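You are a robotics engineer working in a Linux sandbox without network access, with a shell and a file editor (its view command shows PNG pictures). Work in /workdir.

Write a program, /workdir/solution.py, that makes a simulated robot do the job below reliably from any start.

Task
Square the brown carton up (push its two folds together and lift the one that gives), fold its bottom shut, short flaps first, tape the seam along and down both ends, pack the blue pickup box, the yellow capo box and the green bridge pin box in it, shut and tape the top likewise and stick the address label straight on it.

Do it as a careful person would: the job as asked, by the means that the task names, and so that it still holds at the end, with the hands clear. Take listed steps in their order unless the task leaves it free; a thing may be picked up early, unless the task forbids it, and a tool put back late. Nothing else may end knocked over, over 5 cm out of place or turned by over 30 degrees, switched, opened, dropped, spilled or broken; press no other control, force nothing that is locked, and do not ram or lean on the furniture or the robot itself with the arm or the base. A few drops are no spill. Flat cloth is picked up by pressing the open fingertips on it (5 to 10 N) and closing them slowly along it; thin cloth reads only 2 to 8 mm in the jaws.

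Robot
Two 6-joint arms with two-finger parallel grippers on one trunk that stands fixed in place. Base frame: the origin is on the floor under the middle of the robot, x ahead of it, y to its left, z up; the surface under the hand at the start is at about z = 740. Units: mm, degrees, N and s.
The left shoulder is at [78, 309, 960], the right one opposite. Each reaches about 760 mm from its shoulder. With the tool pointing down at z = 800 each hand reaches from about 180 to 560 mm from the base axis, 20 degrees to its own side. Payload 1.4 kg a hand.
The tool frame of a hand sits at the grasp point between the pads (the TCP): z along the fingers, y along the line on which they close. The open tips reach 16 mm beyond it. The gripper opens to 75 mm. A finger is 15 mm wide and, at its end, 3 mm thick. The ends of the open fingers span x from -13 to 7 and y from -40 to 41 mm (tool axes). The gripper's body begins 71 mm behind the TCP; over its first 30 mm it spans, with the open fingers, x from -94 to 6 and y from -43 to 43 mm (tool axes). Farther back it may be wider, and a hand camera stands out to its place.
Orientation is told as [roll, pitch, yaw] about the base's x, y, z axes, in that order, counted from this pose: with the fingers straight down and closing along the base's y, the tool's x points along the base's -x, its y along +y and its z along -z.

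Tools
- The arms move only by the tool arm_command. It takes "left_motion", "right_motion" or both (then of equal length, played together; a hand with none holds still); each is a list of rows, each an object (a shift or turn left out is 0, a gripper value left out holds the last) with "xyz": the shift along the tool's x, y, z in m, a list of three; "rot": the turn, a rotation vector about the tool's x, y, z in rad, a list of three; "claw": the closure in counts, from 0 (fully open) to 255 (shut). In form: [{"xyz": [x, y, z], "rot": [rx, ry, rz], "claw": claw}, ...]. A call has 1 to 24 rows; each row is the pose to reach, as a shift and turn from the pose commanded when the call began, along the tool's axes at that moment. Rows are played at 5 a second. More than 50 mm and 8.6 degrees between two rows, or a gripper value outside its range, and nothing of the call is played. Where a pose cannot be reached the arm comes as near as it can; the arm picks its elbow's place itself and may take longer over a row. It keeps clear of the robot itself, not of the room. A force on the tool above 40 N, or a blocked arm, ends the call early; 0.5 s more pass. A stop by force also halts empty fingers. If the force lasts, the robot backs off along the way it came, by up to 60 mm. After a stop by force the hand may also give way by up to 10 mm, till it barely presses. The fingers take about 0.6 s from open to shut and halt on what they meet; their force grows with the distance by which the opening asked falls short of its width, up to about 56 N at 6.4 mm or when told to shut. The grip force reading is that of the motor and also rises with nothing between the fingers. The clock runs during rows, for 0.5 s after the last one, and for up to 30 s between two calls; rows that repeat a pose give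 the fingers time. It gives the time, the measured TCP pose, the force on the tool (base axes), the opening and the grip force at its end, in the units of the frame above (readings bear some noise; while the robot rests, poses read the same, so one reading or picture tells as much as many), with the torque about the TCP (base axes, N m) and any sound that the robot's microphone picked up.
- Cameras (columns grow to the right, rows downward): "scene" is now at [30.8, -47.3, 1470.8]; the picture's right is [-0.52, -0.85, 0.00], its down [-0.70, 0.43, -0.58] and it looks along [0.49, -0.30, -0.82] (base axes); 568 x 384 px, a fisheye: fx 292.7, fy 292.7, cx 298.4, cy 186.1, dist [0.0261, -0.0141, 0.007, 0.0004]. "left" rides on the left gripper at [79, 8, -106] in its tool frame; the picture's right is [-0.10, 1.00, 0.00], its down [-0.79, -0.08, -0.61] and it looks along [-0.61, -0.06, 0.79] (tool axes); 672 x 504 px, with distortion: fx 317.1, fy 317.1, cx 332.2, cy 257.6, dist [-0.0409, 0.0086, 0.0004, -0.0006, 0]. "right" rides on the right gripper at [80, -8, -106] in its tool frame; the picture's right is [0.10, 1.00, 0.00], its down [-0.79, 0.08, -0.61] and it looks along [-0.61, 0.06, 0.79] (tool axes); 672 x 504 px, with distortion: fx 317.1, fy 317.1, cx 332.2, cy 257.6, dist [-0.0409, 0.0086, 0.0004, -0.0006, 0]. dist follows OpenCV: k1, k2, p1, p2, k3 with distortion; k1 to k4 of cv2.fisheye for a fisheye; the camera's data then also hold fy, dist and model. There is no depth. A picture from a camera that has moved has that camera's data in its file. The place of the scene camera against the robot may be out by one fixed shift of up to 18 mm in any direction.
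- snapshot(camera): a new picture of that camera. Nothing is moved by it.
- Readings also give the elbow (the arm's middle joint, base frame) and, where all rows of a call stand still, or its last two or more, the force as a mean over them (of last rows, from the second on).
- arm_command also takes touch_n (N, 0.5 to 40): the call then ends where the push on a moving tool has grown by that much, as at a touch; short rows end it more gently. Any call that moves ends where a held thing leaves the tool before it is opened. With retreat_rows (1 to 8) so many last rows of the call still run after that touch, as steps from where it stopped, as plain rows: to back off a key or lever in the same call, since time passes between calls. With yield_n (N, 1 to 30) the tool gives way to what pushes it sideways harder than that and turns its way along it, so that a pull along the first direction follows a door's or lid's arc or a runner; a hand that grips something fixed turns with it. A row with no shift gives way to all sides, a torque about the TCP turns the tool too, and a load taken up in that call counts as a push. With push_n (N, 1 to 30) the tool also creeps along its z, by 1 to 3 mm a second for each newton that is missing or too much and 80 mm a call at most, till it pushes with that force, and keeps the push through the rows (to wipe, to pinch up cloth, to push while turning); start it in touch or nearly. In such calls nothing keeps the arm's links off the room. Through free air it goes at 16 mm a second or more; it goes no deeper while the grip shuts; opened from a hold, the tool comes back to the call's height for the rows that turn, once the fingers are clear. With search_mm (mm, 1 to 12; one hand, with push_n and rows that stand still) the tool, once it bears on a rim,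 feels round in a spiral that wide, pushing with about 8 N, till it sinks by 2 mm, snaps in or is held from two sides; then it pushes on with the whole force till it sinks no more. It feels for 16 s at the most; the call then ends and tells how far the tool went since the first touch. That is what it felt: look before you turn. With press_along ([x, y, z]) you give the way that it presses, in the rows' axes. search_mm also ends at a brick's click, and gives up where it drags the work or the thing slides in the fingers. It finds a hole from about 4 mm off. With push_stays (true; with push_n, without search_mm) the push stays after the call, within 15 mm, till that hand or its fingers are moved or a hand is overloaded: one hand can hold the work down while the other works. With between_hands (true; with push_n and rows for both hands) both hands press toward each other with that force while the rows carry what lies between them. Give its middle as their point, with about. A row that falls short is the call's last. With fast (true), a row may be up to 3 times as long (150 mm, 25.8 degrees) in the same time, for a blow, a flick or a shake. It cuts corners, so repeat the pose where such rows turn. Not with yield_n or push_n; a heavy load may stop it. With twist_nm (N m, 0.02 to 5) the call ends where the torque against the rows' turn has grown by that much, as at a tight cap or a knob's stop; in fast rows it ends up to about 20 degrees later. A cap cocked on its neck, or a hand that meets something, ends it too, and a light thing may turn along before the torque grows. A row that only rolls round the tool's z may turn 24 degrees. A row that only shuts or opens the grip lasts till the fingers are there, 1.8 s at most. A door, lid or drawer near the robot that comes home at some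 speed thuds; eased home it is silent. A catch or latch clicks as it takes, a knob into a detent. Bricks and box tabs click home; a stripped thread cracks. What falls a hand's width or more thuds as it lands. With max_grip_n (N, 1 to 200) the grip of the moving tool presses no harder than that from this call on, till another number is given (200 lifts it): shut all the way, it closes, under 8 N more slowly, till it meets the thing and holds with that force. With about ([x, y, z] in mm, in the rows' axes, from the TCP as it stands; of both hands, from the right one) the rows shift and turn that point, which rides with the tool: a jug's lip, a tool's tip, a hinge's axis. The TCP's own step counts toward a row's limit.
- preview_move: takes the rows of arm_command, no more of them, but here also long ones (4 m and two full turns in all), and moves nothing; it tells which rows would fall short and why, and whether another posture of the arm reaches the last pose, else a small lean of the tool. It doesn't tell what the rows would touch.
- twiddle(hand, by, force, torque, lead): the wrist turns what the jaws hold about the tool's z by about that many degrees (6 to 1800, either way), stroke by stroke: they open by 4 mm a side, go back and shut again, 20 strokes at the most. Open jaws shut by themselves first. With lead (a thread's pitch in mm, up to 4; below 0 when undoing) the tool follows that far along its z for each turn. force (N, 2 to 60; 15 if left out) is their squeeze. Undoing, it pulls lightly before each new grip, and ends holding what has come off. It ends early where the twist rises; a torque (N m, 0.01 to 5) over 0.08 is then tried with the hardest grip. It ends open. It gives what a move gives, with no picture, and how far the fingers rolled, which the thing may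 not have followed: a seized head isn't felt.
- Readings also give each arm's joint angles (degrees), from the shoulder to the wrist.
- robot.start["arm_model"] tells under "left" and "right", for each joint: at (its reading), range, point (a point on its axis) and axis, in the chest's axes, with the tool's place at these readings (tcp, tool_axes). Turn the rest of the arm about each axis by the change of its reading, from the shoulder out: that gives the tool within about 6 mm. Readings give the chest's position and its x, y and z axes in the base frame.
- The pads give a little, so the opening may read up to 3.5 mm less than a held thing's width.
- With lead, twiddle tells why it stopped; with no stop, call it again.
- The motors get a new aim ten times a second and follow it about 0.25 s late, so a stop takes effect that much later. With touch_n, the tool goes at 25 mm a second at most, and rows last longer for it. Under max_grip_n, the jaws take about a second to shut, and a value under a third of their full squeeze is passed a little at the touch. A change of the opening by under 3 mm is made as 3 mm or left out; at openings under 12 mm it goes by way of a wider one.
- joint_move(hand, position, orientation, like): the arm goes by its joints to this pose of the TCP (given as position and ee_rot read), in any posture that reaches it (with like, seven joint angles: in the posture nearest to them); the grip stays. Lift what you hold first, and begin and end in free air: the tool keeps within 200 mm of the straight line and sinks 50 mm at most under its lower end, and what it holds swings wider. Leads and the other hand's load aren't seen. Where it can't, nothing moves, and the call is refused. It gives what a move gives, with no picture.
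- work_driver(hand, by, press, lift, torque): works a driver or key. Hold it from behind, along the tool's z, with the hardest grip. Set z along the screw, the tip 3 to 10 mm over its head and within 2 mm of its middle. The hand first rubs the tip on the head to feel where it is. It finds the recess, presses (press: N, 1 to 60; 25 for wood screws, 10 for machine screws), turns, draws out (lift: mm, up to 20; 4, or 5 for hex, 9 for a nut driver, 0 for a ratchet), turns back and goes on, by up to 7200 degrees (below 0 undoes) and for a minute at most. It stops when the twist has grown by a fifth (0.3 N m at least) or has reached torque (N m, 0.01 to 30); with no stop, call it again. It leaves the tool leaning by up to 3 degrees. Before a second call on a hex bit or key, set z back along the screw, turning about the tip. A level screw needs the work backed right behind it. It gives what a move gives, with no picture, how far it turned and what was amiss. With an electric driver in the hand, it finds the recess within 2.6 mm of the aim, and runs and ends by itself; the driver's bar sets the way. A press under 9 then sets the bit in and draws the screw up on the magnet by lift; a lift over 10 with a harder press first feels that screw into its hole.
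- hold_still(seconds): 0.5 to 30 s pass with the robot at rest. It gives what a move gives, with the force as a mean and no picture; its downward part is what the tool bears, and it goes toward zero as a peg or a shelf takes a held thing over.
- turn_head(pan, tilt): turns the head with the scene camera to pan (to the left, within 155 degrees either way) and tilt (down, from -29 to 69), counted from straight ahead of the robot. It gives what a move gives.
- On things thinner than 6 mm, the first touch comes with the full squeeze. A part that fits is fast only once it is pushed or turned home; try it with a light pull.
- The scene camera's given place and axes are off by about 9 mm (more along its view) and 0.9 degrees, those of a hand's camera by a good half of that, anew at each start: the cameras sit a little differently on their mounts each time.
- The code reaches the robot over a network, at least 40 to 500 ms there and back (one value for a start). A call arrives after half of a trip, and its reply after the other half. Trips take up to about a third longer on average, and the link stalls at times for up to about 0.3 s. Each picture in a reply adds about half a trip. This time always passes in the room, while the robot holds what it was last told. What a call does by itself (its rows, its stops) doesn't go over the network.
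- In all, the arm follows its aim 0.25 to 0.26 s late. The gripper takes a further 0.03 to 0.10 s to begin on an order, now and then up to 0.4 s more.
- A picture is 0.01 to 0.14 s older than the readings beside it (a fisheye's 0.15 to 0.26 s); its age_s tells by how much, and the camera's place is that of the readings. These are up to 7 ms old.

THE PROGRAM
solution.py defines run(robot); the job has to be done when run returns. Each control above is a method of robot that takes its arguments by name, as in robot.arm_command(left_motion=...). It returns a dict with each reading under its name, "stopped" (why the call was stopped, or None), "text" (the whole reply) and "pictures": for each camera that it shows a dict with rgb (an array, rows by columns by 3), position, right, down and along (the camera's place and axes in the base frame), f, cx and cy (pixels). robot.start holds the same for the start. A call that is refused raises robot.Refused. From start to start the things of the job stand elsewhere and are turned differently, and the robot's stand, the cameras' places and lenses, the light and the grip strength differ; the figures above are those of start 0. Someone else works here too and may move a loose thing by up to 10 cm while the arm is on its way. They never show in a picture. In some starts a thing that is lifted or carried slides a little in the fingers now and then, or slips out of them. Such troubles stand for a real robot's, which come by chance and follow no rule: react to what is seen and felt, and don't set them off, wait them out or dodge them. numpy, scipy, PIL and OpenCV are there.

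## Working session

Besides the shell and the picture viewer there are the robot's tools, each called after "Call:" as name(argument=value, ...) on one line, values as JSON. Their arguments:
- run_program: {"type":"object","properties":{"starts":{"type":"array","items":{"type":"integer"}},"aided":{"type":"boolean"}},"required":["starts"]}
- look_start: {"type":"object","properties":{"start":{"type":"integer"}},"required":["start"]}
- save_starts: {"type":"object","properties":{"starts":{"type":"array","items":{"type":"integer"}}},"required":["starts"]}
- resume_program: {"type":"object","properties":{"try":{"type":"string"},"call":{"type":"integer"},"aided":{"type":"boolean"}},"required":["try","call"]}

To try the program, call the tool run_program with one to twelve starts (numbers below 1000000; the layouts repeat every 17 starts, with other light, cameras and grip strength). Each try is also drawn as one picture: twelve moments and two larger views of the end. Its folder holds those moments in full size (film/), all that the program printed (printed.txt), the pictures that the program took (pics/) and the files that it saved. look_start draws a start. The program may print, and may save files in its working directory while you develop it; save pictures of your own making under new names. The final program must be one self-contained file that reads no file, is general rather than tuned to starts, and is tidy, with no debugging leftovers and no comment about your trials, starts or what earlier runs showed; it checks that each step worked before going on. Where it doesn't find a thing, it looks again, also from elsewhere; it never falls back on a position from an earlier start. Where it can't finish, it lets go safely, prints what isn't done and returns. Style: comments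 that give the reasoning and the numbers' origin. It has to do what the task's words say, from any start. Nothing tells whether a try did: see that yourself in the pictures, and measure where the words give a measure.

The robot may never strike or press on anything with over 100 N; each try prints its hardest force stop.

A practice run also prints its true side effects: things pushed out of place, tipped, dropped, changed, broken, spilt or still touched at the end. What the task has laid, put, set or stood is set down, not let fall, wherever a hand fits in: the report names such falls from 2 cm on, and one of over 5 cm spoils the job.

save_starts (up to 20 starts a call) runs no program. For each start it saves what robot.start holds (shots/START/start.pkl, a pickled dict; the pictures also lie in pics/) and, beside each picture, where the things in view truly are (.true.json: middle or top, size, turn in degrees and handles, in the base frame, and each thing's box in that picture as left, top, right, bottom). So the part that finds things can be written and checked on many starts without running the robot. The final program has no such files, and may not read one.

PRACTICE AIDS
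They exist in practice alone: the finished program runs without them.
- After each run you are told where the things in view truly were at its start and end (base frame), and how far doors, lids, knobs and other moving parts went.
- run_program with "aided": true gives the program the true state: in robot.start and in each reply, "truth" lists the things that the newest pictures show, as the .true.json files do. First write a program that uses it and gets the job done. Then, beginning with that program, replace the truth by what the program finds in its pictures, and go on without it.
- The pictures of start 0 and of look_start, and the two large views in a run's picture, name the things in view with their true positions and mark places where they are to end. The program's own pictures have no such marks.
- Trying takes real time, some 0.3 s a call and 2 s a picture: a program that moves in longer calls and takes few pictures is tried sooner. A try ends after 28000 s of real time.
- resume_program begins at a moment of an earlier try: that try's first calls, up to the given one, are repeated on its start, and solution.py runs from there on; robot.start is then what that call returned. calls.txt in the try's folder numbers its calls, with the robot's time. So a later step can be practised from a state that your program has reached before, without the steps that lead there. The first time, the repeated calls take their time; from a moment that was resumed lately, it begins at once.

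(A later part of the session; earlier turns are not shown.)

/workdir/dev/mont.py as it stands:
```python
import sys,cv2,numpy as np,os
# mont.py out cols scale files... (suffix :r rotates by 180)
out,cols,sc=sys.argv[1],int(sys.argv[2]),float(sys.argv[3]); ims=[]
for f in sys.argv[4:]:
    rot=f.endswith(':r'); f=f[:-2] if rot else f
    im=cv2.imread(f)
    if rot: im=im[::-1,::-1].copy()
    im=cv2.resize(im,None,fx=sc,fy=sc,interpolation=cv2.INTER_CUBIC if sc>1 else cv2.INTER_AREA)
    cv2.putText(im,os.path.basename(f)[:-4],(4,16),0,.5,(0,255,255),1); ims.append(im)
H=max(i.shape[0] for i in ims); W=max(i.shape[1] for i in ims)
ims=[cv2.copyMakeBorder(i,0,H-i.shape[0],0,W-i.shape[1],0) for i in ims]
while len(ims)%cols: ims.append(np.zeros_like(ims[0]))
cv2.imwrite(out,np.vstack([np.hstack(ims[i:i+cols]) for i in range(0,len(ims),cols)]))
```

```bash
cd /workdir && cat src/e_bench.py
```

```text
# ------------------------------------------------------- the robot at its bench

STATION = 816.0     # from the station's left border to its right one
# Rounds of looks for things that have gone missing: the hand, its camera's place, and the point to look at.
SEARCH = ((("left", (330, 160, 1130), (500, 20, 760)), ("right", (350, -480, 1120), (480, -440, 760))),
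          (("right", (330, -560, 1120), (400, -640, 760)), ("left", (270, 60, 1120), (330, 0, 760))),
          (("right", (430, -520, 1100), (600, -520, 760)), ("left", (420, 120, 1100), (600, 60, 760))))


def stowed(arm):
    """A pose beside the trunk, from which the arm hides nothing of the table."""
    return Pose([90, -560 * arm.side, 950], rpy(0, 0, -120 if arm.side > 0 else 85))


def lookout(arm):
    """A pose from which a hand's camera sees the carton from its side, and the head's camera sees past the arm."""
    sight = ((200, -460, 1070), (430, -260, 930), -20) if arm.side > 0 else ((200, 220, 1120), (430, -160, 880), -60)
    return aimed(*sight, arm)


def is_at(arm, refuge):
    return max(arm.goal.apart(refuge(arm))) < 15


def leaning(toward, by, camera):
    """Tool axes with the fingers leaning from straight down, and the camera on the given side."""
    return axes(sind(by) * unit(toward) - cosd(by) * Z, np.asarray(camera, float))


def touching(spot, inward, R):
    """The pose at which the foremost edge of the shut fingertips meets a face at this spot."""
    return tip_at(spot - (abs(inward @ R[:, :2]) @ [7.5, 3]) * inward, R)


def poking(spot, way, R, width=0):
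    """The pose at which the fingertips' foremost corner, going this way, is at the spot."""
    return tip_at(spot - R[:, :2] @ (np.sign(way @ R[:, :2]) * [7.5, 3 + width / 2]), R)


def off_place(carton, goal):
    """How far the carton is from the goal, in mm; a degree counts as three."""
    return max(np.linalg.norm((carton.middle - goal.middle)[:2]), 3 * abs(yaw_of(carton.R) - yaw_of(goal.R)))


class Bench:
    """What is known of the things on the table, the looks that keep it true, and moves that keep clear of them."""

    def __init__(self, robot):
        self.body = Body(robot)
        self.left, self.right = self.body.arms
        self.carton = self.expected = None      # as last seen, and as the step under way is to leave it
        self.taped = set()                      # its ends that are
        self.boxes, self.packed = {}, {}        # the boxes on the table; those in the carton, in its axes
        self.gun = self.gun_home = self.held = None     # held: the gun's pose in the right hand, while it is there
        self.label = self.stuck = None          # the label on its feeder, and on the carton
        self.smoothed = False
        self.feeder = self.leaflet = None
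        self.blind_spots = []                   # poses from which a hand did not see what it had come for
        self.failed_grasps = []                 # of a thing that lies awkwardly
        self.dead_ends = []                     # places of the carton at which the step at hand did not come off
        self.eases = {}                         # how well the carton can be taped at the places tried so far
        self.front = self.border = None         # x of the table's edge, y of the station's left border

    def other(self, arm):
        return self.left if arm is self.right else self.right

    def shape(self, arm, width=None):
        return Shape(arm, arm.width if width is None else width, arm.load)

    def things(self, without=()):
        """Blocks for all that stands in the station, other than the carton and what is in it."""
        named = {**self.boxes, "feeder": self.feeder, "leaflet": self.leaflet, "label": self.label and round_label(self.label)}
        blocks = [block for name, block in named.items() if block and name not in without]
        return blocks + (gun_blocks(self.gun) if self.gun and not self.held and "gun" not in without else [])

    def neighbours(self):
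        """Blocks for the stations on both sides: low things from just beyond the borders, and leaflets like ours.

        Where a box of ours has got beyond a border, there is room for the fingers beside it.
        """
        def free(y, out):
            return 30 + max([0, *((out * (box.skin()[:, 1] - y)).max() for box in self.boxes.values())])

        sides = ((self.border, 1), (self.border - STATION, -1))
        return ([Block([self.front + 300, y + (200 + free(y, out)) * out, TABLE + 25], np.eye(3), [600, 400, 50]) for y, out in sides] +
                [Block([self.leaflet.p[0], y + 280 * out, self.leaflet.p[2]], rot_z(-90) @ rot_x(-27), [500, 60, 297]) for y, out in sides])

    def around(self, carton=None, without=(), other=None):
        """The obstacles: the things, the carton (as it is, or as given) and maybe another arm."""
        return Obstacles(self.things(without) + self.neighbours() + (carton or self.carton).blocks(without), other)

    # ---------------------------------------------------------------- moving

    def travel(self, goals, widths=None, exact=True, preferred=()):
        """Takes arms by free ways to their goals, one after the other."""
        for arm, goal in goals.items():
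            other = self.other(arm)
            shape = self.shape(arm, max((widths or {}).get(arm, 0), arm.width))

            def way():
                return route(shape, self.around(other=(self.shape(other), other.goal)), arm.goal, goal, preferred)

            for refuge, idle in ((lookout, other in list(goals)[1:]), (stowed, is_at(other, lookout))):
                if idle and Obstacles([], (self.shape(other), other.goal)).spare(shape, goal) < (-3 if refuge is lookout else 25):
                    self.travel({other: refuge(other)}, exact=False)
            if max(arm.goal.apart(goal)) > 3 or widths:
                arm.trim = np.zeros(6)
                try:
                    rows = way()
                except Trouble:
                    if not is_at(other, lookout):
                        raise
                    self.travel({other: stowed(other)}, exact=False)
                    rows = way()
                self.body.play({arm: rows + rows[-1:]}, widths)
        if exact:
            self.body.settle(*goals)

    def out_first(self):
        """The arms in the order in which they withdraw: a stowed one might else bar the other's way."""
        return sorted(self.body.arms, key=lambda arm: is_at(arm, stowed))

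    def approach(self, poses, widths, recheck=None):
        """Brings hands just short of a thing, looks whether it is still there, and corrects them by what is seen.

        poses is a function that gives each hand's pose from what is known at the time.
        """
        self.travel(poses(), widths, exact=False)
        try:
            (recheck or self.recheck_carton)(self.glance(*poses()))
        except Trouble:
            # If the looks in between lead back to the same pose, the thing is there, and only shows badly from here.
            here = next(iter(poses().values()))
            if not any(max(here.apart(pose)) < 10 for pose in self.blind_spots):
                self.blind_spots.append(here)
                raise
        self.blind_spots = []
        self.body.move(poses(), speed=60)
        self.body.settle(*poses())

    def seize(self, arm, what, least, most, **options):
        """Shuts the jaws, and makes sure by their opening that the thing is between them."""
        self.body.grip({arm: 0}, **options)
        if arm.width > most:
            self.body.grip({arm: 0})
        DEV.note('seize', what, arm.width, self.body.reply[arm.name + '_grip_force'])  #dev
        if not least <= arm.width <= most:
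            raise Trouble(f"the {arm.name} hand has no proper hold of the {what}")

    def draw_in(self, name, block, recheck):
        """Reaches over a thing that is too far off to be taken, hooks the fingertips behind it, and draws it in.

        block is a function that gives its block as last seen. Returns the shift.
        """
        body, box, around, options = self.body, block(), self.around(without=[name]), []
        others, nearest = self.things([name]) + self.carton.blocks(), max(self.front + 60, 330)

        def hook(by, depth, out, aside, lean, spin):
            """The pose at which the fingers, 8 mm thick, bear on the upper edge of a face, and reach so far past it."""
            box, R = block(), leaning(rot_z(aside) @ out, lean, -out) @ rot_z(spin)
            return tip_at(box.p + (abs(out @ box.R) @ box.half + 8 / cosd(lean) - by) * out + box.half[2] * Z + depth * R[:, 2], R)

        for face, by in itertools.product((0, 90, 180, 270), (100, 70, 40)):
            out = box.R @ rot_z(face) @ X
            way = [Block(box.p - t * by * out, box.R, 2 * box.half) for t in (0.5, 1)]
            if out[0] > 0.55 and way[-1].p[0] > nearest and room_between(way, others) > 6:
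                for arm, gap, *how in itertools.product(body.arms, (10, 5), [out], (0, 20, -20), (20, 27, 34, 41, 48), (0, 90, -90)):
                    width = 0 if how[3] else box.half[0 if face % 180 else 1]       # two fingertips side by side keep it straight
                    options.append((1 - by * out[0] / 80 - gap / 25 + abs(how[1]) / 60 + how[2] / 100 + abs(how[3]) / 300, self.shape(arm, width),
                                    [(hook(*step, *how), around) for step in ((-gap, 16), (-gap, -25), (by, 16))], (arm, width, gap, by, *how)))
        arm, width, gap, by, *how = best_of(options, "reach behind the " + name, -0.7)
        self.approach(lambda: {arm: hook(-gap, -25, *how)}, {arm: width}, recheck)
        body.move({arm: hook(-gap, 16, *how)}, speed=30)
        body.move({arm: [hook(*step, *how) for step in ((by, 16), (by - 10, 10), (by - 10, -25))]}, speed=40)
        return -by * how[0]

    # ---------------------------------------------------------------- looking

    def glance(self, *arms):
        return [self.body.look(name) for name in ("scene", *(arm.name for arm in arms))]

    def look_from(self, arm, eyes, target):
        """A list with a picture of the target from the first of the eyes that the hand's camera gets to, or an empty one."""
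        other = self.other(arm)
        shape, around = self.shape(arm), self.around(other=(self.shape(other), other.goal))
        for eye, roll in itertools.product(eyes, (0, 30, -30, 60, -60)):
            pose = aimed(eye, target, roll, arm)
            if arm.room(pose) > 6 and around.spare(shape, pose) > 20:
                self.travel({arm: pose}, exact=False)
                return [self.body.look(arm.name)]
        return []

    def survey(self):
        """Calibrates the arms and cameras, and finds everything."""
        body = self.body
        body.take(body.robot.turn_head(pan=-15, tilt=55))
        body.play({arm: arm.swing(arm.goal, stowed(arm)) for arm in body.arms})
        views = [body.look("scene")]
        for arm in body.arms:
            for sight in SURVEY[arm.name]:
                pose = aimed(*sight, arm)
                body.play({arm: arm.swing(arm.goal, pose) + [pose]})
                views.append(body.look(arm.name))
            body.play({arm: arm.swing(arm.goal, stowed(arm))})
        spots = calibrate(body, views)
        self.carton = Carton([400, -150, TABLE + CARD], rot_z(-90), 2)
        self.update(views, guess=True)
        # The pictures alone leave the height of it all open by some millimetres; the table settles it.
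        heights = [box.p[2] - box.half[2] for box in self.boxes.values()] + [self.carton.lowest - 1]
        error = (np.median(heights) - TABLE) * Z
        body.head = (body.head[0] - error @ views[0].given.R, body.head[1])
        for arm in body.arms:
            arm.shift = arm.shift - error
            arm.goal = arm.pose
        for view in views:
            view.p = view.p - error
        self.update(views)
        self.leaflet = find_leaflet(spots - error, views)
        self.front, self.border = find_station(views, self.things())
        DEV.surveyed(self, error)  #dev

    def update(self, views, guess=False):
        """Finds all things anew. Returns the names of those that don't show, which are taken to be where they were."""
        carton = find_carton(views, [like for like in (self.carton, self.expected) if like], self.taped, self.things(), guess)
        self.carton, self.expected = carton or self.carton, None if carton else self.expected
        walls, found = self.carton.blocks(), {"carton": carton}
        # The next station's green mat could pass for a box.
        area = AREA if self.border is None else ((self.front, self.border - STATION + 40), (AREA[1][0], self.border + 100))
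        for name in BOXES:
            if name not in self.packed:
                found[name] = find_box(views, name, walls + self.things([name]), self.boxes.get(name), TABLE, area)
                self.boxes.update({name: found[name]} if found[name] else {})
        found["gun"] = find_gun(views, walls + self.things(["gun"]), self.gun)
        self.gun = found["gun"] or self.gun
        self.gun_home = self.gun_home or self.gun
        if 1 in self.taped:
            self.stuck = find_stuck_label(views, self.carton, self.things()) or self.stuck
        if not self.stuck:
            found["label"] = find_label(views, walls + self.things(["feeder", "label"]), self.label)
            self.label = found["label"] or self.label
            self.feeder = self.label and feeder_under(self.label)
        return [name for name, thing in found.items() if not thing]

    def watch(self, thoroughly=False):
        """Steps back and looks at the station from three sides; if that won't do, from more."""
        self.travel({arm: lookout(arm) for arm in self.out_first()}, exact=False)
        self.body.pin_down()
        views = self.glance(*self.body.arms)
        if thoroughly or "carton" in self.update(views) or not (self.gun and self.label and len({*self.boxes, *self.packed}) == len(BOXES)):
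            for looks in SEARCH:
                for name, eye, target in looks:
                    arm = getattr(self, name)
                    views += self.look_from(arm, [np.add(eye, [back, 0, 0]) for back in (0, -50, -100)], target)
                    self.travel({arm: lookout(arm)}, exact=False)
                missing = self.update(views)
                if not missing:
                    break
            if "carton" in missing or not self.gun:
                raise Trouble(f"the {' and the '.join(missing)} can't be seen")
        DEV.watched(self, 'watch')  #dev
        return views

    def recheck_carton(self, views, strict=True):
        """Corrects the carton's place by pictures from close by."""
        hand = self.right.pose
        carried = gun_blocks(Pose(hand.p + hand.R @ self.held.p, hand.R @ self.held.R)) if self.held else []
        carton, share = fit_carton(views, self.carton, self.taped, self.things() + carried, 6)
        shift = np.linalg.norm(carton.middle - self.carton.middle)
        DEV.note('recheck', round(share, 2), carton.middle - self.carton.middle)  #dev
        if share > SURE - 0.1 and shift < 22:
            self.carton = carton
        elif strict:
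            raise Trouble("the carton is not where it was")
        DEV.watched(self, 'close')  #dev

    def spot(self, carton, ys, yaws, hardship=lambda carton: 0, without=()):
        """A free place for the standing carton, near to where the arms work best.

        ys and yaws give that place at 350, 410 and 470 mm from the robot.
        """
        things, places = self.things(["leaflet", *without]), []
        for x, shift, twist in itertools.product(range(345, 500, 12), range(-45, 61, 15), (0, -4, 4, -8, 8)):
            y, yaw = (np.interp(x, (350, 410, 470), values) for values in (ys, yaws))
            places.append((abs(x - 415) / 150 + max(0, 362 - x) / 20 + abs(shift) / 70 + abs(twist) / 20, x, y + shift, yaw + twist))
        best = (np.inf, None)
        for cost, *place in sorted(places):
            if cost < best[0]:
                there = carton.placed(*place)
                cost += sum(max(0, 1.5 - off_place(there, bad) / 25) for bad in self.dead_ends)
                cost += max(0, self.front - 5 - min(there.wall(side).skin()[:, 0].min() for side in there.SIDES)) / 12
            if cost < best[0]:
                cost += max(0, 14 - room_between(there.blocks(), [self.leaflet])) / 5 + max(0, 40 - room_between(there.blocks(), things)) / 35
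            if cost < best[0]:
                best = min(best, (cost + hardship(there), there), key=lambda found: found[0])
        DEV.note('dry spot', round(best[0], 2), brief(best[1], False))  #dev
        return best[1]
```

```bash
cd /workdir && cat src/i_run.py
```

```text
# --------------------------------------------------------------------- the job

MOST_TRIES = 7      # of one step


class Job(Packer):
    """Chooses each step by what it sees, so that one that failed comes up again."""

    def __init__(self, robot):
        super().__init__(robot)
        # By the steps' names: how often each was tried and broken off, and at which places of the carton it is hopeless.
        self.tries, self.failures, self.hopeless = collections.Counter(), collections.Counter(), collections.defaultdict(list)

    def by_try(self, name, *values):
        """The value for this try of a step; the last one holds for all later tries."""
        return values[min(self.tries[name], len(values) - 1)]

    def parking(self, which):
        name, goal = f"move the gun for the {which}", self.gun_spot()
        due = gun_apart(self.gun, goal) > self.by_try(name, 20, 35, 50, 70, 100, np.inf) or self.gun_room(self.gun) < 2 or propped(self.gun)
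        yield name, due, lambda: self.shift_gun(goal)

    def clearing(self):
        """The steps that take boxes out of the way: the left hand needs 6 cm beside the carton."""
        there = self.spot(self.carton.folded(90).placed(0, 0, 0, BOTTOM_UP), *FOR_SHORT_FLAPS, without=BOXES)
        zone = [Block(there.middle * [1, 1, 0] + TABLE * Z, rot_z(yaw_of(there.R)), [LONG + 120, WIDE + 30, 200])]
        for name, box in self.boxes.items():
            yield f"move the {name}", self.tries[f"move the {name}"] < 2 and room_between([box], zone) < 0, lambda: self.relay(name, zone)

    def in_place(self, name, due, step, where, fussy=False, awkward=lambda goal: False):
        """A step. If it is fussy, or hopeless as things stand, the carton is first moved to where that step goes best."""
        placing, self.dead_ends = "place the carton to " + name, self.hopeless[name] if due else []
        if due and self.tries[placing] < 2 * fussy + len(self.dead_ends):
            goal = where(self.carton)
            yield placing, off_place(self.carton, goal) > (15 if self.dead_ends else 35) or awkward(goal), lambda: self.place(goal)
        yield name, due, step

    def closing(self, end):
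        """The steps that shut and tape an end: the name of each, whether it is due, and how to do it."""
        carton, which = self.carton, "top" if end > 0 else "bottom"
        angles = {side: carton.flaps[side, end] for side in carton.SIDES}

        def hard_to_tape(goal):
            here, there = (self.taping(place, self.things(["gun"]))[0] for place in (carton, goal))
            return here < min(0.2, there - 0.2)

        yield from self.parking(which)
        if max(angles["front"], angles["back"]) < 30:
            for arm in (self.right, self.left):
                yield from self.in_place(f"fold the {arm.name} {which} flap", angles[arm.name] < 66, lambda: self.fold_short(arm), self.mid_table)
            for side in ("left", "right"):      # below 80 degrees, a short flap jams the long ones
                name = f"crease the {side} {which} flap"
                yield from self.in_place(name, angles[side] < self.by_try(name, 180, 82, 76), lambda: self.crease(side), self.spot_for_long_flaps)
        for side in (carton.far_side, carton.near_side):
            name = f"fold the {side} {which} flap"
            yield from self.in_place(name, angles[side] < self.by_try(name, 41, 35, 30), lambda: self.fold_long(side), self.spot_for_long_flaps, True)
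        yield from self.in_place(f"tape the {which}", True, self.tape, self.spot_for_tape, True, hard_to_tape)

    def steps(self):
        """All steps that are left, in their order."""
        carton, self.dead_ends = self.carton, []

        def turning(roll):
            name = f"turn the carton from {carton.roll} to {roll} degrees"
            if carton.roll == (roll + 90) % 360 and not (self.taped and (self.tries[name] > 3 or self.hopeless[name])):
                step = functools.partial(self.stand_up, roll, self.by_try(name, 0.3, 0.6, 0.9))
            else:
                step = functools.partial(self.tip_over, roll, self.by_try(name, 0.25, -0.5))
            return self.in_place(name, carton.roll != roll, step, self.mid_table)

        name = "move the carton away from the table's edge"
        brink = carton.square > 45 and carton.middle[0] < self.front + 45
        yield name, brink and self.tries[name] < 4, lambda: self.place(self.mid_table(carton))
        for name, box in self.boxes.items():
            step = f"lay the {name} flat"
            yield step, askew(box) and not carton.holds(box.p) and self.tries[step] < 3, lambda: self.relay(name)
        if not self.taped:
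            if carton.roll == LYING:
                yield from self.parking("bottom")
                yield from self.clearing()
                name = "square the carton up"
                yield name, carton.square < self.by_try(name, 74, 74, 55), lambda: self.square_up(self.by_try(name, 0, 0, 1.3, -1.3, 0, 2.5, -2.5))
            yield from turning(BOTTOM_UP)
            yield from self.closing(-1)
        if 1 not in self.taped:
            yield from turning(UPRIGHT)
            for name in BOXES:
                step = "pack the " + name
                yield from self.in_place(step, name not in self.packed, lambda: self.pack(name, self.tries[step] < 4), self.mid_table)
                if len(self.packed) == 1 and self.tries["make room"] < 3:
                    yield from self.in_place("make room", self.behind_seam(self.contents()[name])[1] > -19, lambda: self.shove(name), self.mid_table)
            yield from self.closing(1)
        yield from self.in_place("stick the label on", not self.stuck, self.stick_label, self.spot_for_tape)
        yield from self.in_place("smooth the label", not self.smoothed, self.smooth_label, self.spot_for_tape)
        if gun_apart(self.gun, self.gun_home) > 25:
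            name = "make room for the gun"
            crowded = room_between(carton.blocks(), gun_blocks(self.gun_home)) < 35
            yield name, self.tries[name] < 2 and crowded, lambda: self.place(self.spot(carton, *FOR_SHORT_FLAPS))
            yield "put the gun back", True, lambda: self.shift_gun(self.gun_home)

    def back_off(self, arm):
        """Moves a hand that is close to something by 5 cm, to where it has most room."""
        other = self.other(arm)
        shape, around = self.shape(arm), self.around(other=(self.shape(other), other.goal))
        ways = [arm.goal.shifted(50 * unit(up * Z - back * arm.goal.R[:, 2] + out * X))
                for up, back, out in ((0.3, 1, 0), (1, 1, 0), (1, 0, 0), (1, 0, 0.6))]
        ways = [way for way in ways if arm.room(way) > 0]
        if ways and around.spare(shape, arm.goal) < 15:
            self.body.move({arm: max(ways, key=lambda way: around.spare(shape, way))}, speed=50)

    def let_go(self):
        """After a step was broken off: slackens the arms, backs them off, and sets down what they carry."""
        body = self.body

        def slacken(arm):
            body.move({arm: arm.pose})
            if arm.load is not None:
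                body.grip({arm: 0})
                if arm.width < 12:      # what it held has slipped out
                    arm.load, arm.weight, self.held = None, 0.0, None if arm is self.right else self.held

        def release(arm):
            if arm.load is None:
                body.grip({arm: max(arm.width + 12, 20)}, max_grip_n=200)

        def withdraw(arm):
            if arm.load is None:
                self.travel({arm: lookout(arm)}, exact=False)

        for step, arm in itertools.product((slacken, release, self.back_off, withdraw), self.out_first()):
            with contextlib.suppress(Trouble, body.robot.Refused):      # the next move may still come off
                step(arm)
        for arm in body.arms:
            if self.held and arm is self.right:
                self.put_gun_down()
            elif arm.load is not None:
                take = self.carried[2]
                self.travel({arm: over(take)})
                self.put(arm, take, over(take).p - take.p)

    def work(self):
        """Does the job. Returns the step that it gave up on, if any."""
        name, shaken = None, 0
        while True:
            try:
                if shaken:
                    self.let_go()
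                self.watch(thoroughly=shaken)
                name, step = next(((name, step) for name, due, step in self.steps() if due), (None, None))
                if not name or self.tries[name] >= MOST_TRIES:
                    return name
                self.tries[name] += 1
                DEV.step(self, name)  #dev
                shaken = 0
                step()
                if self.expected:
                    self.carton, self.expected = self.expected, self.carton
            except (Trouble, self.body.robot.Refused) as trouble:
                print(f"{trouble}; letting go and looking again")
                DEV.note(DEV.n, 'TROUBLE', trouble)  #dev
                self.failures[name] += not shaken
                if isinstance(trouble, Unreachable) or not shaken and self.failures[name] % 3 == 0:
                    self.hopeless[name].append(self.carton)
                shaken += 1
                if shaken > 4:
                    return "get its hands free"

    def undone(self):
        return [stage for stage, done in (("square the carton up, fold its bottom shut and tape it", -1 in self.taped),
                                          *(("pack the " + name, name in self.packed) for name in BOXES),
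                                          ("shut and tape the top", 1 in self.taped), ("stick the label on", self.smoothed)) if not done]


def run(robot):
    job = Job(robot)
    try:
        job.survey()
        failed = job.work()
    except (Trouble, robot.Refused) as trouble:
        failed = f"look the station over ({trouble})"
    if failed:
        print(f"The robot could not {failed}. Not done: {'; '.join(job.undone() or [failed])}.")
    else:
        print("The carton is packed, taped and labelled.")
```

```bash
cd /workdir && ls runs/118_start143/ | grep '^v' | tail -60 | tr '\n' ' '; echo; grep -n '^carton\|TROUBLE\|^recheck' runs/118_start143/log.txt | tail -30; cat src/d_carton.py; sed -n 45,125p src/d_things.py
```

```text
v0314r.jpg v0318r.jpg v0319s.jpg v0320r.jpg v0322s.jpg v0323l.jpg v0336r.jpg v0345r.jpg v0352r.jpg v0356r.jpg v0367r.jpg v0376r.jpg v0380r.jpg v0384s.jpg v0385r.jpg v0394s.jpg v0395l.jpg v0396r.jpg v0398l.jpg v0401r.jpg v0404r.jpg v0407l.jpg v0410r.jpg v0413l.jpg v0419s.jpg v0420l.jpg v0421r.jpg v0423l.jpg v0426r.jpg v0429r.jpg v0432l.jpg v0435r.jpg v0438l.jpg v0444s.jpg v0445l.jpg v0446r.jpg v0448l.jpg v0451r.jpg v0454r.jpg v0457l.jpg v0460r.jpg v0463l.jpg v0469s.jpg v0470l.jpg v0471r.jpg v0473l.jpg v0476r.jpg v0479r.jpg v0482l.jpg v0485r.jpg v0488l.jpg v0494s.jpg v0495l.jpg v0496r.jpg v0498l.jpg v0501r.jpg v0504r.jpg v0507l.jpg v0510r.jpg v0513l.jpg 
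599:carton 0.36 [ 534.3 -115.6  866.6] 270
600:carton 0.37 [ 510.2 -176.2  866.4] 270
601:carton 0.19 [ 519.  -166.2  867.4] 270
602:carton 0.29 [ 485.6 -168.6  819.4] 0
603:carton 0.39 [ 510.7 -107.6  817.6] 0
604:carton 0.39 [ 507.8 -178.4  792.6] 90
605:carton 0.39 [ 530.9 -115.8  793.7] 90
606:carton 0.31 [ 555.  -191.4  821.3] 180
607:carton 0.18 [ 567.  -160.7  822. ] 180
617:carton 0.1 [ 469.5 -186.   866.9] 270
618:carton 0.41 [ 533.6 -115.7  866.6] 270
619:carton 0.3 [ 519.7 -112.5  865.1] 270
620:carton 0.16 [ 504.7 -156.4  865.9] 270
621:carton 0.29 [ 482.5 -170.2  820. ] 0
622:carton 0.4 [ 508.3 -107.1  817.5] 0
623:carton 0.45 [ 532. -115.  793.] 90
624:carton 0.39 [ 507.3 -179.   793.2] 90
625:carton 0.3 [ 554.3 -191.5  822. ] 180
626:carton 0.36 [ 575.4 -134.7  821.5] 180
636:carton 0.09 [ 469.7 -185.8  866.3] 270
637:carton 0.36 [ 533.  -114.8  866.8] 270
638:carton 0.35 [ 509.5 -178.4  865.9] 270
639:carton 0.11 [ 485.5 -158.7  863.4] 270
640:carton 0.29 [ 484.2 -169.   818.6] 0
641:carton 0.24 [ 501.8 -120.3  820.4] 0
642:carton 0.43 [ 531.2 -115.5  794. ] 90
643:carton 0.28 [ 508.9 -177.4  793.2] 90
644:carton 0.28 [ 555.6 -190.4  821.5] 180
645:carton 0.34 [ 575.6 -134.2  821.7] 180
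651:514 TROUBLE the carton can't be seen


# ------------------------------------------------------------------ the carton

CARD = 3.5
LONG, WIDE, TALL = 220.0, 150.0, 101.5      # inside; the folds hinge at the inner faces
FLAP = 74.7
FACE = (TALL + CARD) / 2    # from the middle to a shut end
LYING, UPRIGHT, ON_BACK, BOTTOM_UP = 0, 90, 180, 270     # its roll about its length; it comes lying on its front
LEG = 50.0                  # the tape runs so far down the ends, as on the leaflet; the two strips don't quite meet


class Carton:
    """The carton in its own axes: x along its length to the right, y from its bottom to its top.

    Its origin is the middle of the front wall's inner face, and z points from there into it.
    square is the angle of the folds: 0 when flat, 90 when squared up.
    """
    SIDES = ("front", "right", "back", "left")

    def __init__(self, p, R, square, flaps=None):
        self.p, self.R, self.square = np.array(p, float), R, square
        self.flaps = dict(flaps or {(side, end): 0.0 for side in self.SIDES for end in (-1, 1)})

    def at(self, x=0.0, y=0.0, z=0.0):
        return self.p + self.R @ [x, y, z]

    @property
    def middle(self):
        return self.at(x=WIDE / 2 * cosd(self.square), z=WIDE / 2 * sind(self.square))

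    def moved(self, middle, R):
        return Carton(middle - R @ self.R.T @ (self.middle - self.p), R, self.square, self.flaps)

    def folded(self, square, fixed="front"):
        """The carton with its folds at another angle, and one long wall where it was."""
        shift = self.wall(fixed).p - Carton(self.p, self.R, square).wall(fixed).p
        return Carton(self.p + shift, self.R, square, self.flaps)

    def bent(self, flaps):
        return Carton(self.p, self.R, self.square, {**self.flaps, **flaps})

    @property
    def upper_end(self):
        return 1 if self.R[2, 1] > 0 else -1

    @property
    def way(self):
        """The direction of the seams, to the left."""
        return self.R[:, 0] * np.sign(self.R[1, 0])

    @property
    def near_side(self):
        return "front" if self.R[0, 2] > 0 else "back"

    @property
    def far_side(self):
        return "back" if self.R[0, 2] > 0 else "front"

    def wall(self, side):
        """A wall as a block: x along it, y to the top, z inward."""
        c, s = WIDE * cosd(self.square), WIDE * sind(self.square)
        x, z, angle, length = {"front": (0, 0, 0, LONG), "back": (c, s, 180, LONG),
                               "right": (c / 2 + LONG / 2, s / 2, self.square, WIDE),
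                               "left": (c / 2 - LONG / 2, s / 2, self.square + 180, WIDE)}[side]
        R = self.R @ rot_y(-angle)
        return Block(self.at(x=x, z=z) - CARD / 2 * R[:, 2], R, [length, TALL, CARD])

    def flap(self, side, end, angle=None):
        """A flap (end -1: at the bottom, 1: at the top) as a block in the axes of its wall."""
        wall = self.wall(side)
        R = wall.R @ rot_x(end * (self.flaps[side, end] if angle is None else angle))
        hinge = wall.at(y=end * (TALL / 2 - (0 if side in ("front", "back") else CARD)))    # short ones lie deeper
        return Block(hinge + end * FLAP / 2 * R[:, 1], R, [2 * wall.half[0] - 2 * CARD, FLAP, CARD])

    def blocks(self, without=()):
        return [self.wall(side) for side in self.SIDES] + [self.flap(*key) for key in self.flaps if key not in without]

    def holds(self, point):
        return (abs((point - self.middle) @ self.R) < [LONG / 2, TALL, WIDE / 2]).all() and self.roll == UPRIGHT

    @property
    def lowest(self):
        return min(block.p[2] - abs(block.R[2]) @ block.half for block in self.blocks())

    @property
    def roll(self):
        """LYING, BOTTOM_UP, ON_BACK or UPRIGHT."""
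        return 90 * round(atan2d(self.R[2, 1], self.R[2, 2]) / 90) % 360

    def set_down(self, middle, R, above=0.0):
        """The carton standing on the table with these axes, its middle over the given point."""
        middle = np.array([middle[0], middle[1], 0.0])
        return self.moved(middle + (TABLE + above - self.moved(middle, R).lowest) * Z, R)

    def placed(self, x, y, yaw, roll=None):
        return self.set_down((x, y), rot_z(yaw) @ rot_x(self.roll if roll is None else roll))

    def way_to(self, goal, steps):
        """The carton as it turns and shifts evenly to the goal, always on the table."""
        poses = (Pose(self.middle, self.R).toward(Pose(goal.middle, goal.R), t) for t in np.linspace(0, 1, steps + 1))
        return [self.set_down(pose.p, pose.R) for pose in poses]
            fits.append(place(sides, ([*spot, 0] for spot in spots(sides, 0)), level))
    for sides in faces[:2] if gone else ():
        if max(share for share, _ in fits) < 0.7:       # propped up at an end or a side, or on top of another box
            tilts = ((14, 0, 20), (14, 0, -20), (12, 30, 0), (12, -30, 0), (30, 0, 0))
            places = [[*box.p[:2], yaw_of(box.R)] for _, box in fits if box and tuple(2 * box.half) == sides] + spots(sides, 16)[:2]
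            fits.append(place(sides, ([*spot, *tilt] for spot in places for tilt in tilts), free))
    share, box = max(fits, key=lambda found: found[0])
    return box if share > SURE else None


def loose_flaps(carton, taped):
    """The flaps that are neither taped down nor under the carton."""
    return [key for key in carton.flaps if key[1] not in taped and carton.flap(*key).p[2] > TABLE + 45]


def fit_carton(views, like, taped, others, wide):
    """The carton near the one given, up to about wide mm and half as many degrees off; and its share."""
    flaps = loose_flaps(like, taped)

    def carton(x):
        bent = Carton(like.p, like.R, x[4], {**like.flaps, **dict(zip(flaps, x[5:]))})
        return bent.set_down(x[:2], rot_z(x[2]) @ rot_x(like.roll), x[3])

    shear = 0.2 if like.square < 8 else 1.0 if taped else 0.6 * wide
    x, share = fit(lambda x: carton(x).blocks(), [*like.middle[:2], yaw_of(like.R), 0, like.square, *map(like.flaps.get, flaps)],
                   [wide, wide, wide / 2.5, 1.5, shear] + [4] * len(flaps), views, ["card"], others, 12)
    return carton(x), share


def evidence(views, carton, others):
    """How well the carton's edges show. One within it may fail to, where both its sides are lit alike; its rim can't."""
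    total = 0.0
    for outline in (Outline(view, carton.blocks(), others, 12) for view in views):
        if len(outline.block):
            seen = outline.edges(["card"], 2, 1)[1][:, 0]
            total += np.where(outline.rim, np.interp(seen, (0.05, 0.3), (-2.5, 1)), np.interp(seen, (0.08, 0.3), (-1, 1))).sum()
    return total


def flap_angle(views, carton, key, others):
    """The angle of a flap at which the carton's edges show best; where little shows, it stays as expected."""
    return max(np.arange(-12.0, 101, 4),
               key=lambda angle: evidence(views, carton.bent({key: angle}), others) - min(abs(angle - carton.flaps[key]) / 4, 10))


def find_carton(views, likes, taped, others, anywhere=False):
    """The carton, in one of the states that are expected, else shifted or rolled over."""
    def refined(like, wide):
        carton, share = fit_carton(views, like, taped, others, wide)
        if share > 0.3:
            for key in loose_flaps(carton, taped):
                if key[1] == carton.upper_end and carton.roll in (UPRIGHT, BOTTOM_UP):
                    carton = carton.bent({key: flap_angle(views, carton, key, others)})
            carton, share = fit_carton(views, carton, taped, others, 5)
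        DEV.note('carton', round(share, 2), carton.middle, carton.roll)  #dev
        return carton, share

    def elsewhere(like):
        skin = (np.vstack([block.skin() for block in like.blocks()]) - like.middle * [1, 1, 0]) @ rot_z(yaw_of(like.R))
        low, high = np.percentile(skin, (5, 92), axis=0)
        plan = [Block((low + high) / 2, np.eye(3), high - low)]
        return [like.placed(*place) for place in candidates(views, "card", plan, (200, -450), (680, 150), np.arange(-135, -30, 9), others, 2)]

    def guesses():
        """Cartons to start from, how far off each may be, and by how much its share must be better to count."""
        if not anywhere:
            yield from ((like, 10, 0) for like in likes)
        yield from ((guess, 10, 0) for like in likes for guess in elsewhere(like))
        yield from ((like, 25, 0) for like in likes)
        last = likes[-1]
        if last.roll == LYING and not taped:
            yield from ((guess, 10, 0.05) for square in (2, 30, 55, 80) for guess in elsewhere(last.folded(square)))
        if last.square > 50:
            yield from ((guess, 10, 0.15) for roll in (90, 180, 270) for guess in elsewhere(last.placed(0, 0, -90, last.roll + roll)))

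    best, merit = None, 0.0
    for guess, wide, doubt in guesses():
        if merit > 0.8 - doubt:
            break
        carton, share = refined(guess, wide)
        if share > SURE and share - doubt > merit:
```

```bash
cd /workdir && sed -n 125,135p src/d_things.py; R=runs/118_start143; python3 dev/mont.py tmp/m.jpg 3 0.8 $R/v0322s.jpg $R/v0384s.jpg $R/v0394s.jpg $R/v0395l.jpg $R/v0396r.jpg $R/v0398l.jpg; grep -n '^carton\|TROUBLE\|in hand back' runs/118_start143/log.txt | sed -n '/in hand back/,/TROUBLE/p' | head -50
```

```text
        if share > SURE and share - doubt > merit:
            best, merit = carton, share - doubt
    if best and taped == {-1} and max(best.flaps[side, 1] for side in best.SIDES) < 25:
        # With its top flaps straight, it has the same outline when it is rolled half round.
        twin = best.bent({(side, 1): 0 for side in best.SIDES}).set_down(best.middle + (FLAP - CARD) * best.R[:, 1], best.R @ rot_x(180))
        twin, _ = fit_carton(views, twin, taped, others, 8)
        best = max(best, twin, key=lambda carton: evidence(views, carton, others))
    return best


def gun_marks(gun):
341:   385 in hand back centre [-2 1 -6] handle [-1 3 -7] tilt 1 0 w 21.8
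344:carton 0.13 [ 466.6 -188.8  866.7] 270
345:carton 0.38 [ 532.9 -114.6  866.7] 270
346:carton 0.43 [ 507.8 -179.5  866. ] 270
347:carton 0.15 [ 508.  -158.6  865.2] 270
348:carton 0.39 [ 507.2 -106.3  818.4] 0
349:carton 0.33 [ 482.4 -169.9  819.6] 0
350:carton 0.39 [ 536.4 -116.1  792.8] 90
351:carton 0.3 [ 504.9 -167.9  793.9] 90
352:carton 0.31 [ 554.3 -192.4  820.9] 180
353:carton 0.36 [ 576.6 -131.2  821.6] 180
366:carton 0.11 [ 472.5 -187.4  867.1] 270
367:carton 0.32 [ 533.1 -115.   865.9] 270
368:carton 0.35 [ 510.  -175.8  866.6] 270
369:carton 0.17 [ 517.6 -168.1  866.9] 270
370:carton 0.33 [ 507.4 -106.7  818.3] 0
371:carton 0.25 [ 482.2 -169.6  820.5] 0
372:carton 0.35 [ 529.8 -116.   794.1] 90
373:carton 0.3 [ 508.7 -173.8  793.3] 90
374:carton 0.25 [ 560.2 -183.1  819.9] 180
375:carton 0.45 [ 571.8 -126.5  824. ] 180
385:carton 0.12 [ 473.1 -189.2  866.3] 270
386:carton 0.4 [ 532.8 -114.8  865.7] 270
387:carton 0.25 [ 514.8 -171.3  863.7] 270
388:carton 0.16 [ 493.4 -160.4  866.4] 270
389:carton 0.31 [ 481.9 -171.2  819.6] 0
390:carton 0.37 [ 507.9 -107.2  817.3] 0
391:carton 0.4 [ 531.  -117.1  792.9] 90
392:carton 0.36 [ 507.7 -179.   792.8] 90
393:carton 0.3 [ 553.3 -192.9  821.4] 180
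394:carton 0.3 [ 573.8 -141.6  822.4] 180
404:carton 0.11 [ 475.7 -187.5  866.7] 270
405:carton 0.37 [ 533.2 -114.8  865.8] 270
406:carton 0.29 [ 509.2 -176.9  867.6] 270
407:carton 0.14 [ 493.2 -160.6  867.4] 270
408:carton 0.29 [ 484.6 -169.9  818.6] 0
409:carton 0.24 [ 501.1 -121.1  820.1] 0
410:carton 0.27 [ 523.4 -134.3  791.6] 90
411:carton 0.27 [ 507.8 -177.7  793.2] 90
412:carton 0.28 [ 554.2 -192.5  820.4] 180
413:carton 0.29 [ 574.5 -142.6  822.1] 180
419:414 TROUBLE the carton can't be seen
```

View /workdir/tmp/m.jpg

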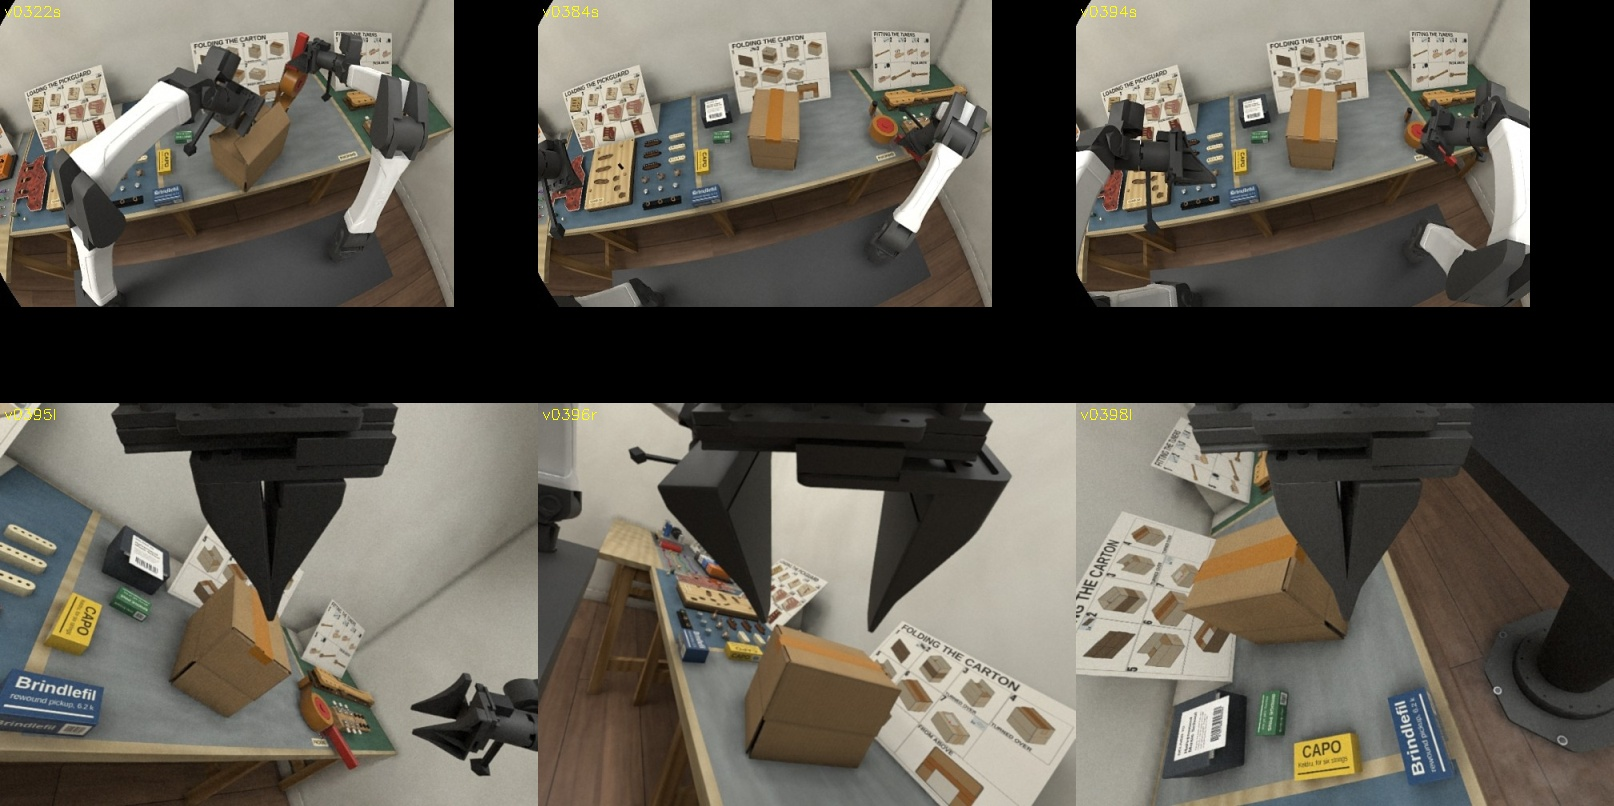

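```bash
cd /workdir && R=runs/118_start143; python3 dev/mont.py tmp/m.jpg 3 0.8 $R/v0352r.jpg $R/v0356r.jpg $R/v0367r.jpg $R/v0376r.jpg $R/v0380r.jpg $R/v0385r.jpg; awk '$1>=359 && $1<=383' $R/trace.txt | cut -c1-230; sed -n 360,385p $R/calls.txt | cut -c1-150
```

```text
359 r tip [379 7 1082] err [0 1 0] 0d want [0 0 -2] F [0 0 -2] read [-1 1 0] w22 lag11 |
360 l tip [479 -64 958] err [1 1 1] 0d want [0 0 0] F [1 -1 1] read [1 0 1] w0 lag4 |
361 l tip [479 -64 958] err [1 1 1] 0d want [0 0 0] F [1 -1 1] read [-2 0 0] w0 lag4 |
362 l tip [479 -64 958] err [1 0 0] 1d want [0 0 0] F [-1 1 -1] read [1 0 0] w0 lag7 |
363 l tip [479 -64 958] err [1 0 -2] 0d want [0 0 0] F [-1 1 0] read [0 0 0] w0 lag11 |
364 l tip [479 -64 958] err [1 0 0] 0d want [0 0 0] F [0 0 0] read [0 0 -1] w0 lag12 |
365 l tip [479 -64 928] err [0 0 -5] 0d want [0 0 -14] F [0 1 -13] read [0 2 16] w0 lag89 |
366 r tip [363 30 1055] err [0 1 1] 0d want [0 0 0] F [-1 0 0] read [0 0 -2] w22 lag20 |
368 r tip [363 30 1055] err [0 1 1] 0d want [0 0 0] F [0 0 0] read [0 0 -4] w22 lag20 |
369 r tip [367 26 1055] err [1 0 3] 0d want [1 -2 0] F [0 -3 -1] read [-1 3 -4] w22 lag26 |
370 r tip [367 25 1015] err [9 -24 -9] 8d want [3 -4 0] F [-1 -2 0] read [0 2 -2] w22 lag20 | l tip [479 -64 928] err [1 0 -5] 1d want [-1 1 -14] F [-2 2 -14] read [1 -2 15] w0 lag91 |
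371 r tip [387 -5 1035] err [9 -27 -8] 9d want [3 -4 0] F [1 -1 0] read [-1 0 -5] w22 lag34 |
372 r tip [365 27 1019] err [0 -1 -1] 0d want [0 0 0] F [0 0 0] read [0 -1 -4] w22 lag28 | l tip [479 -64 928] err [0 -1 -5] 0d want [0 0 -14] F [-1 1 -14] read [0 1 14] w0 lag89 |
373 l tip [482 -37 959] err [0 -2 0] 0d want [0 0 0] F [0 1 0] read [-1 0 -1] w0 lag12 |
374 l tip [338 381 1066] err [0 0 1] 1d want [0 0 0] F [0 0 -1] read [1 0 1] w0 lag5 |
375 r tip [373 17 1134] err [1 0 1] 0d want [0 0 0] F [-1 -1 0] read [0 1 -4] w22 lag39 |
377 r tip [405 -623 819] err [111 358 298] 117d want [0 0 0] F [-2 0 1] read [-2 0 -5] w22 lag26 |
378 r tip [405 -623 819] err [23 17 24] 10d want [0 0 0] F [0 1 0] read [-1 2 -4] w22 lag18 |
379 r tip [405 -623 819] err [-2 -4 0] 1d want [0 0 0] F [0 1 0] read [-1 1 -5] w22 lag18 |
381 r tip [405 -623 789] err [-3 -3 1] 1d want [0 0 0] F [1 1 -1] read [0 1 -3] w22 lag18 |
382 r tip [405 -623 789] err [-3 -3 1] 1d want [0 0 0] F [1 1 -1] read [1 0 -4] w22 lag18 |
383 r tip [405 -623 789] err [0 0 1] 0d want [0 0 0] F [0 0 0] read [-2 3 -4] w22 lag23 |
360 755.7 s arm_command
361 757.0 s arm_command
362 758.3 s arm_command
363 759.5 s arm_command
364 760.8 s arm_command
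365 764.2 s arm_command
366 767.5 s arm_command
367 767.9 s snapshot
368 769.4 s arm_command
369 771.1 s arm_command
370 773.8 s arm_command
371 776.3 s arm_command
372 778.8 s arm_command
373 781.6 s arm_command
374 785.6 s arm_command
375 788.0 s arm_command
376 788.4 s snapshot
377 795.7 s arm_command
378 801.3 s arm_command
379 802.8 s arm_command
380 803.2 s snapshot
381 805.0 s arm_command
382 806.2 s arm_command
383 807.5 s arm_command
384 807.8 s snapshot
385 808.4 s snapshot
```

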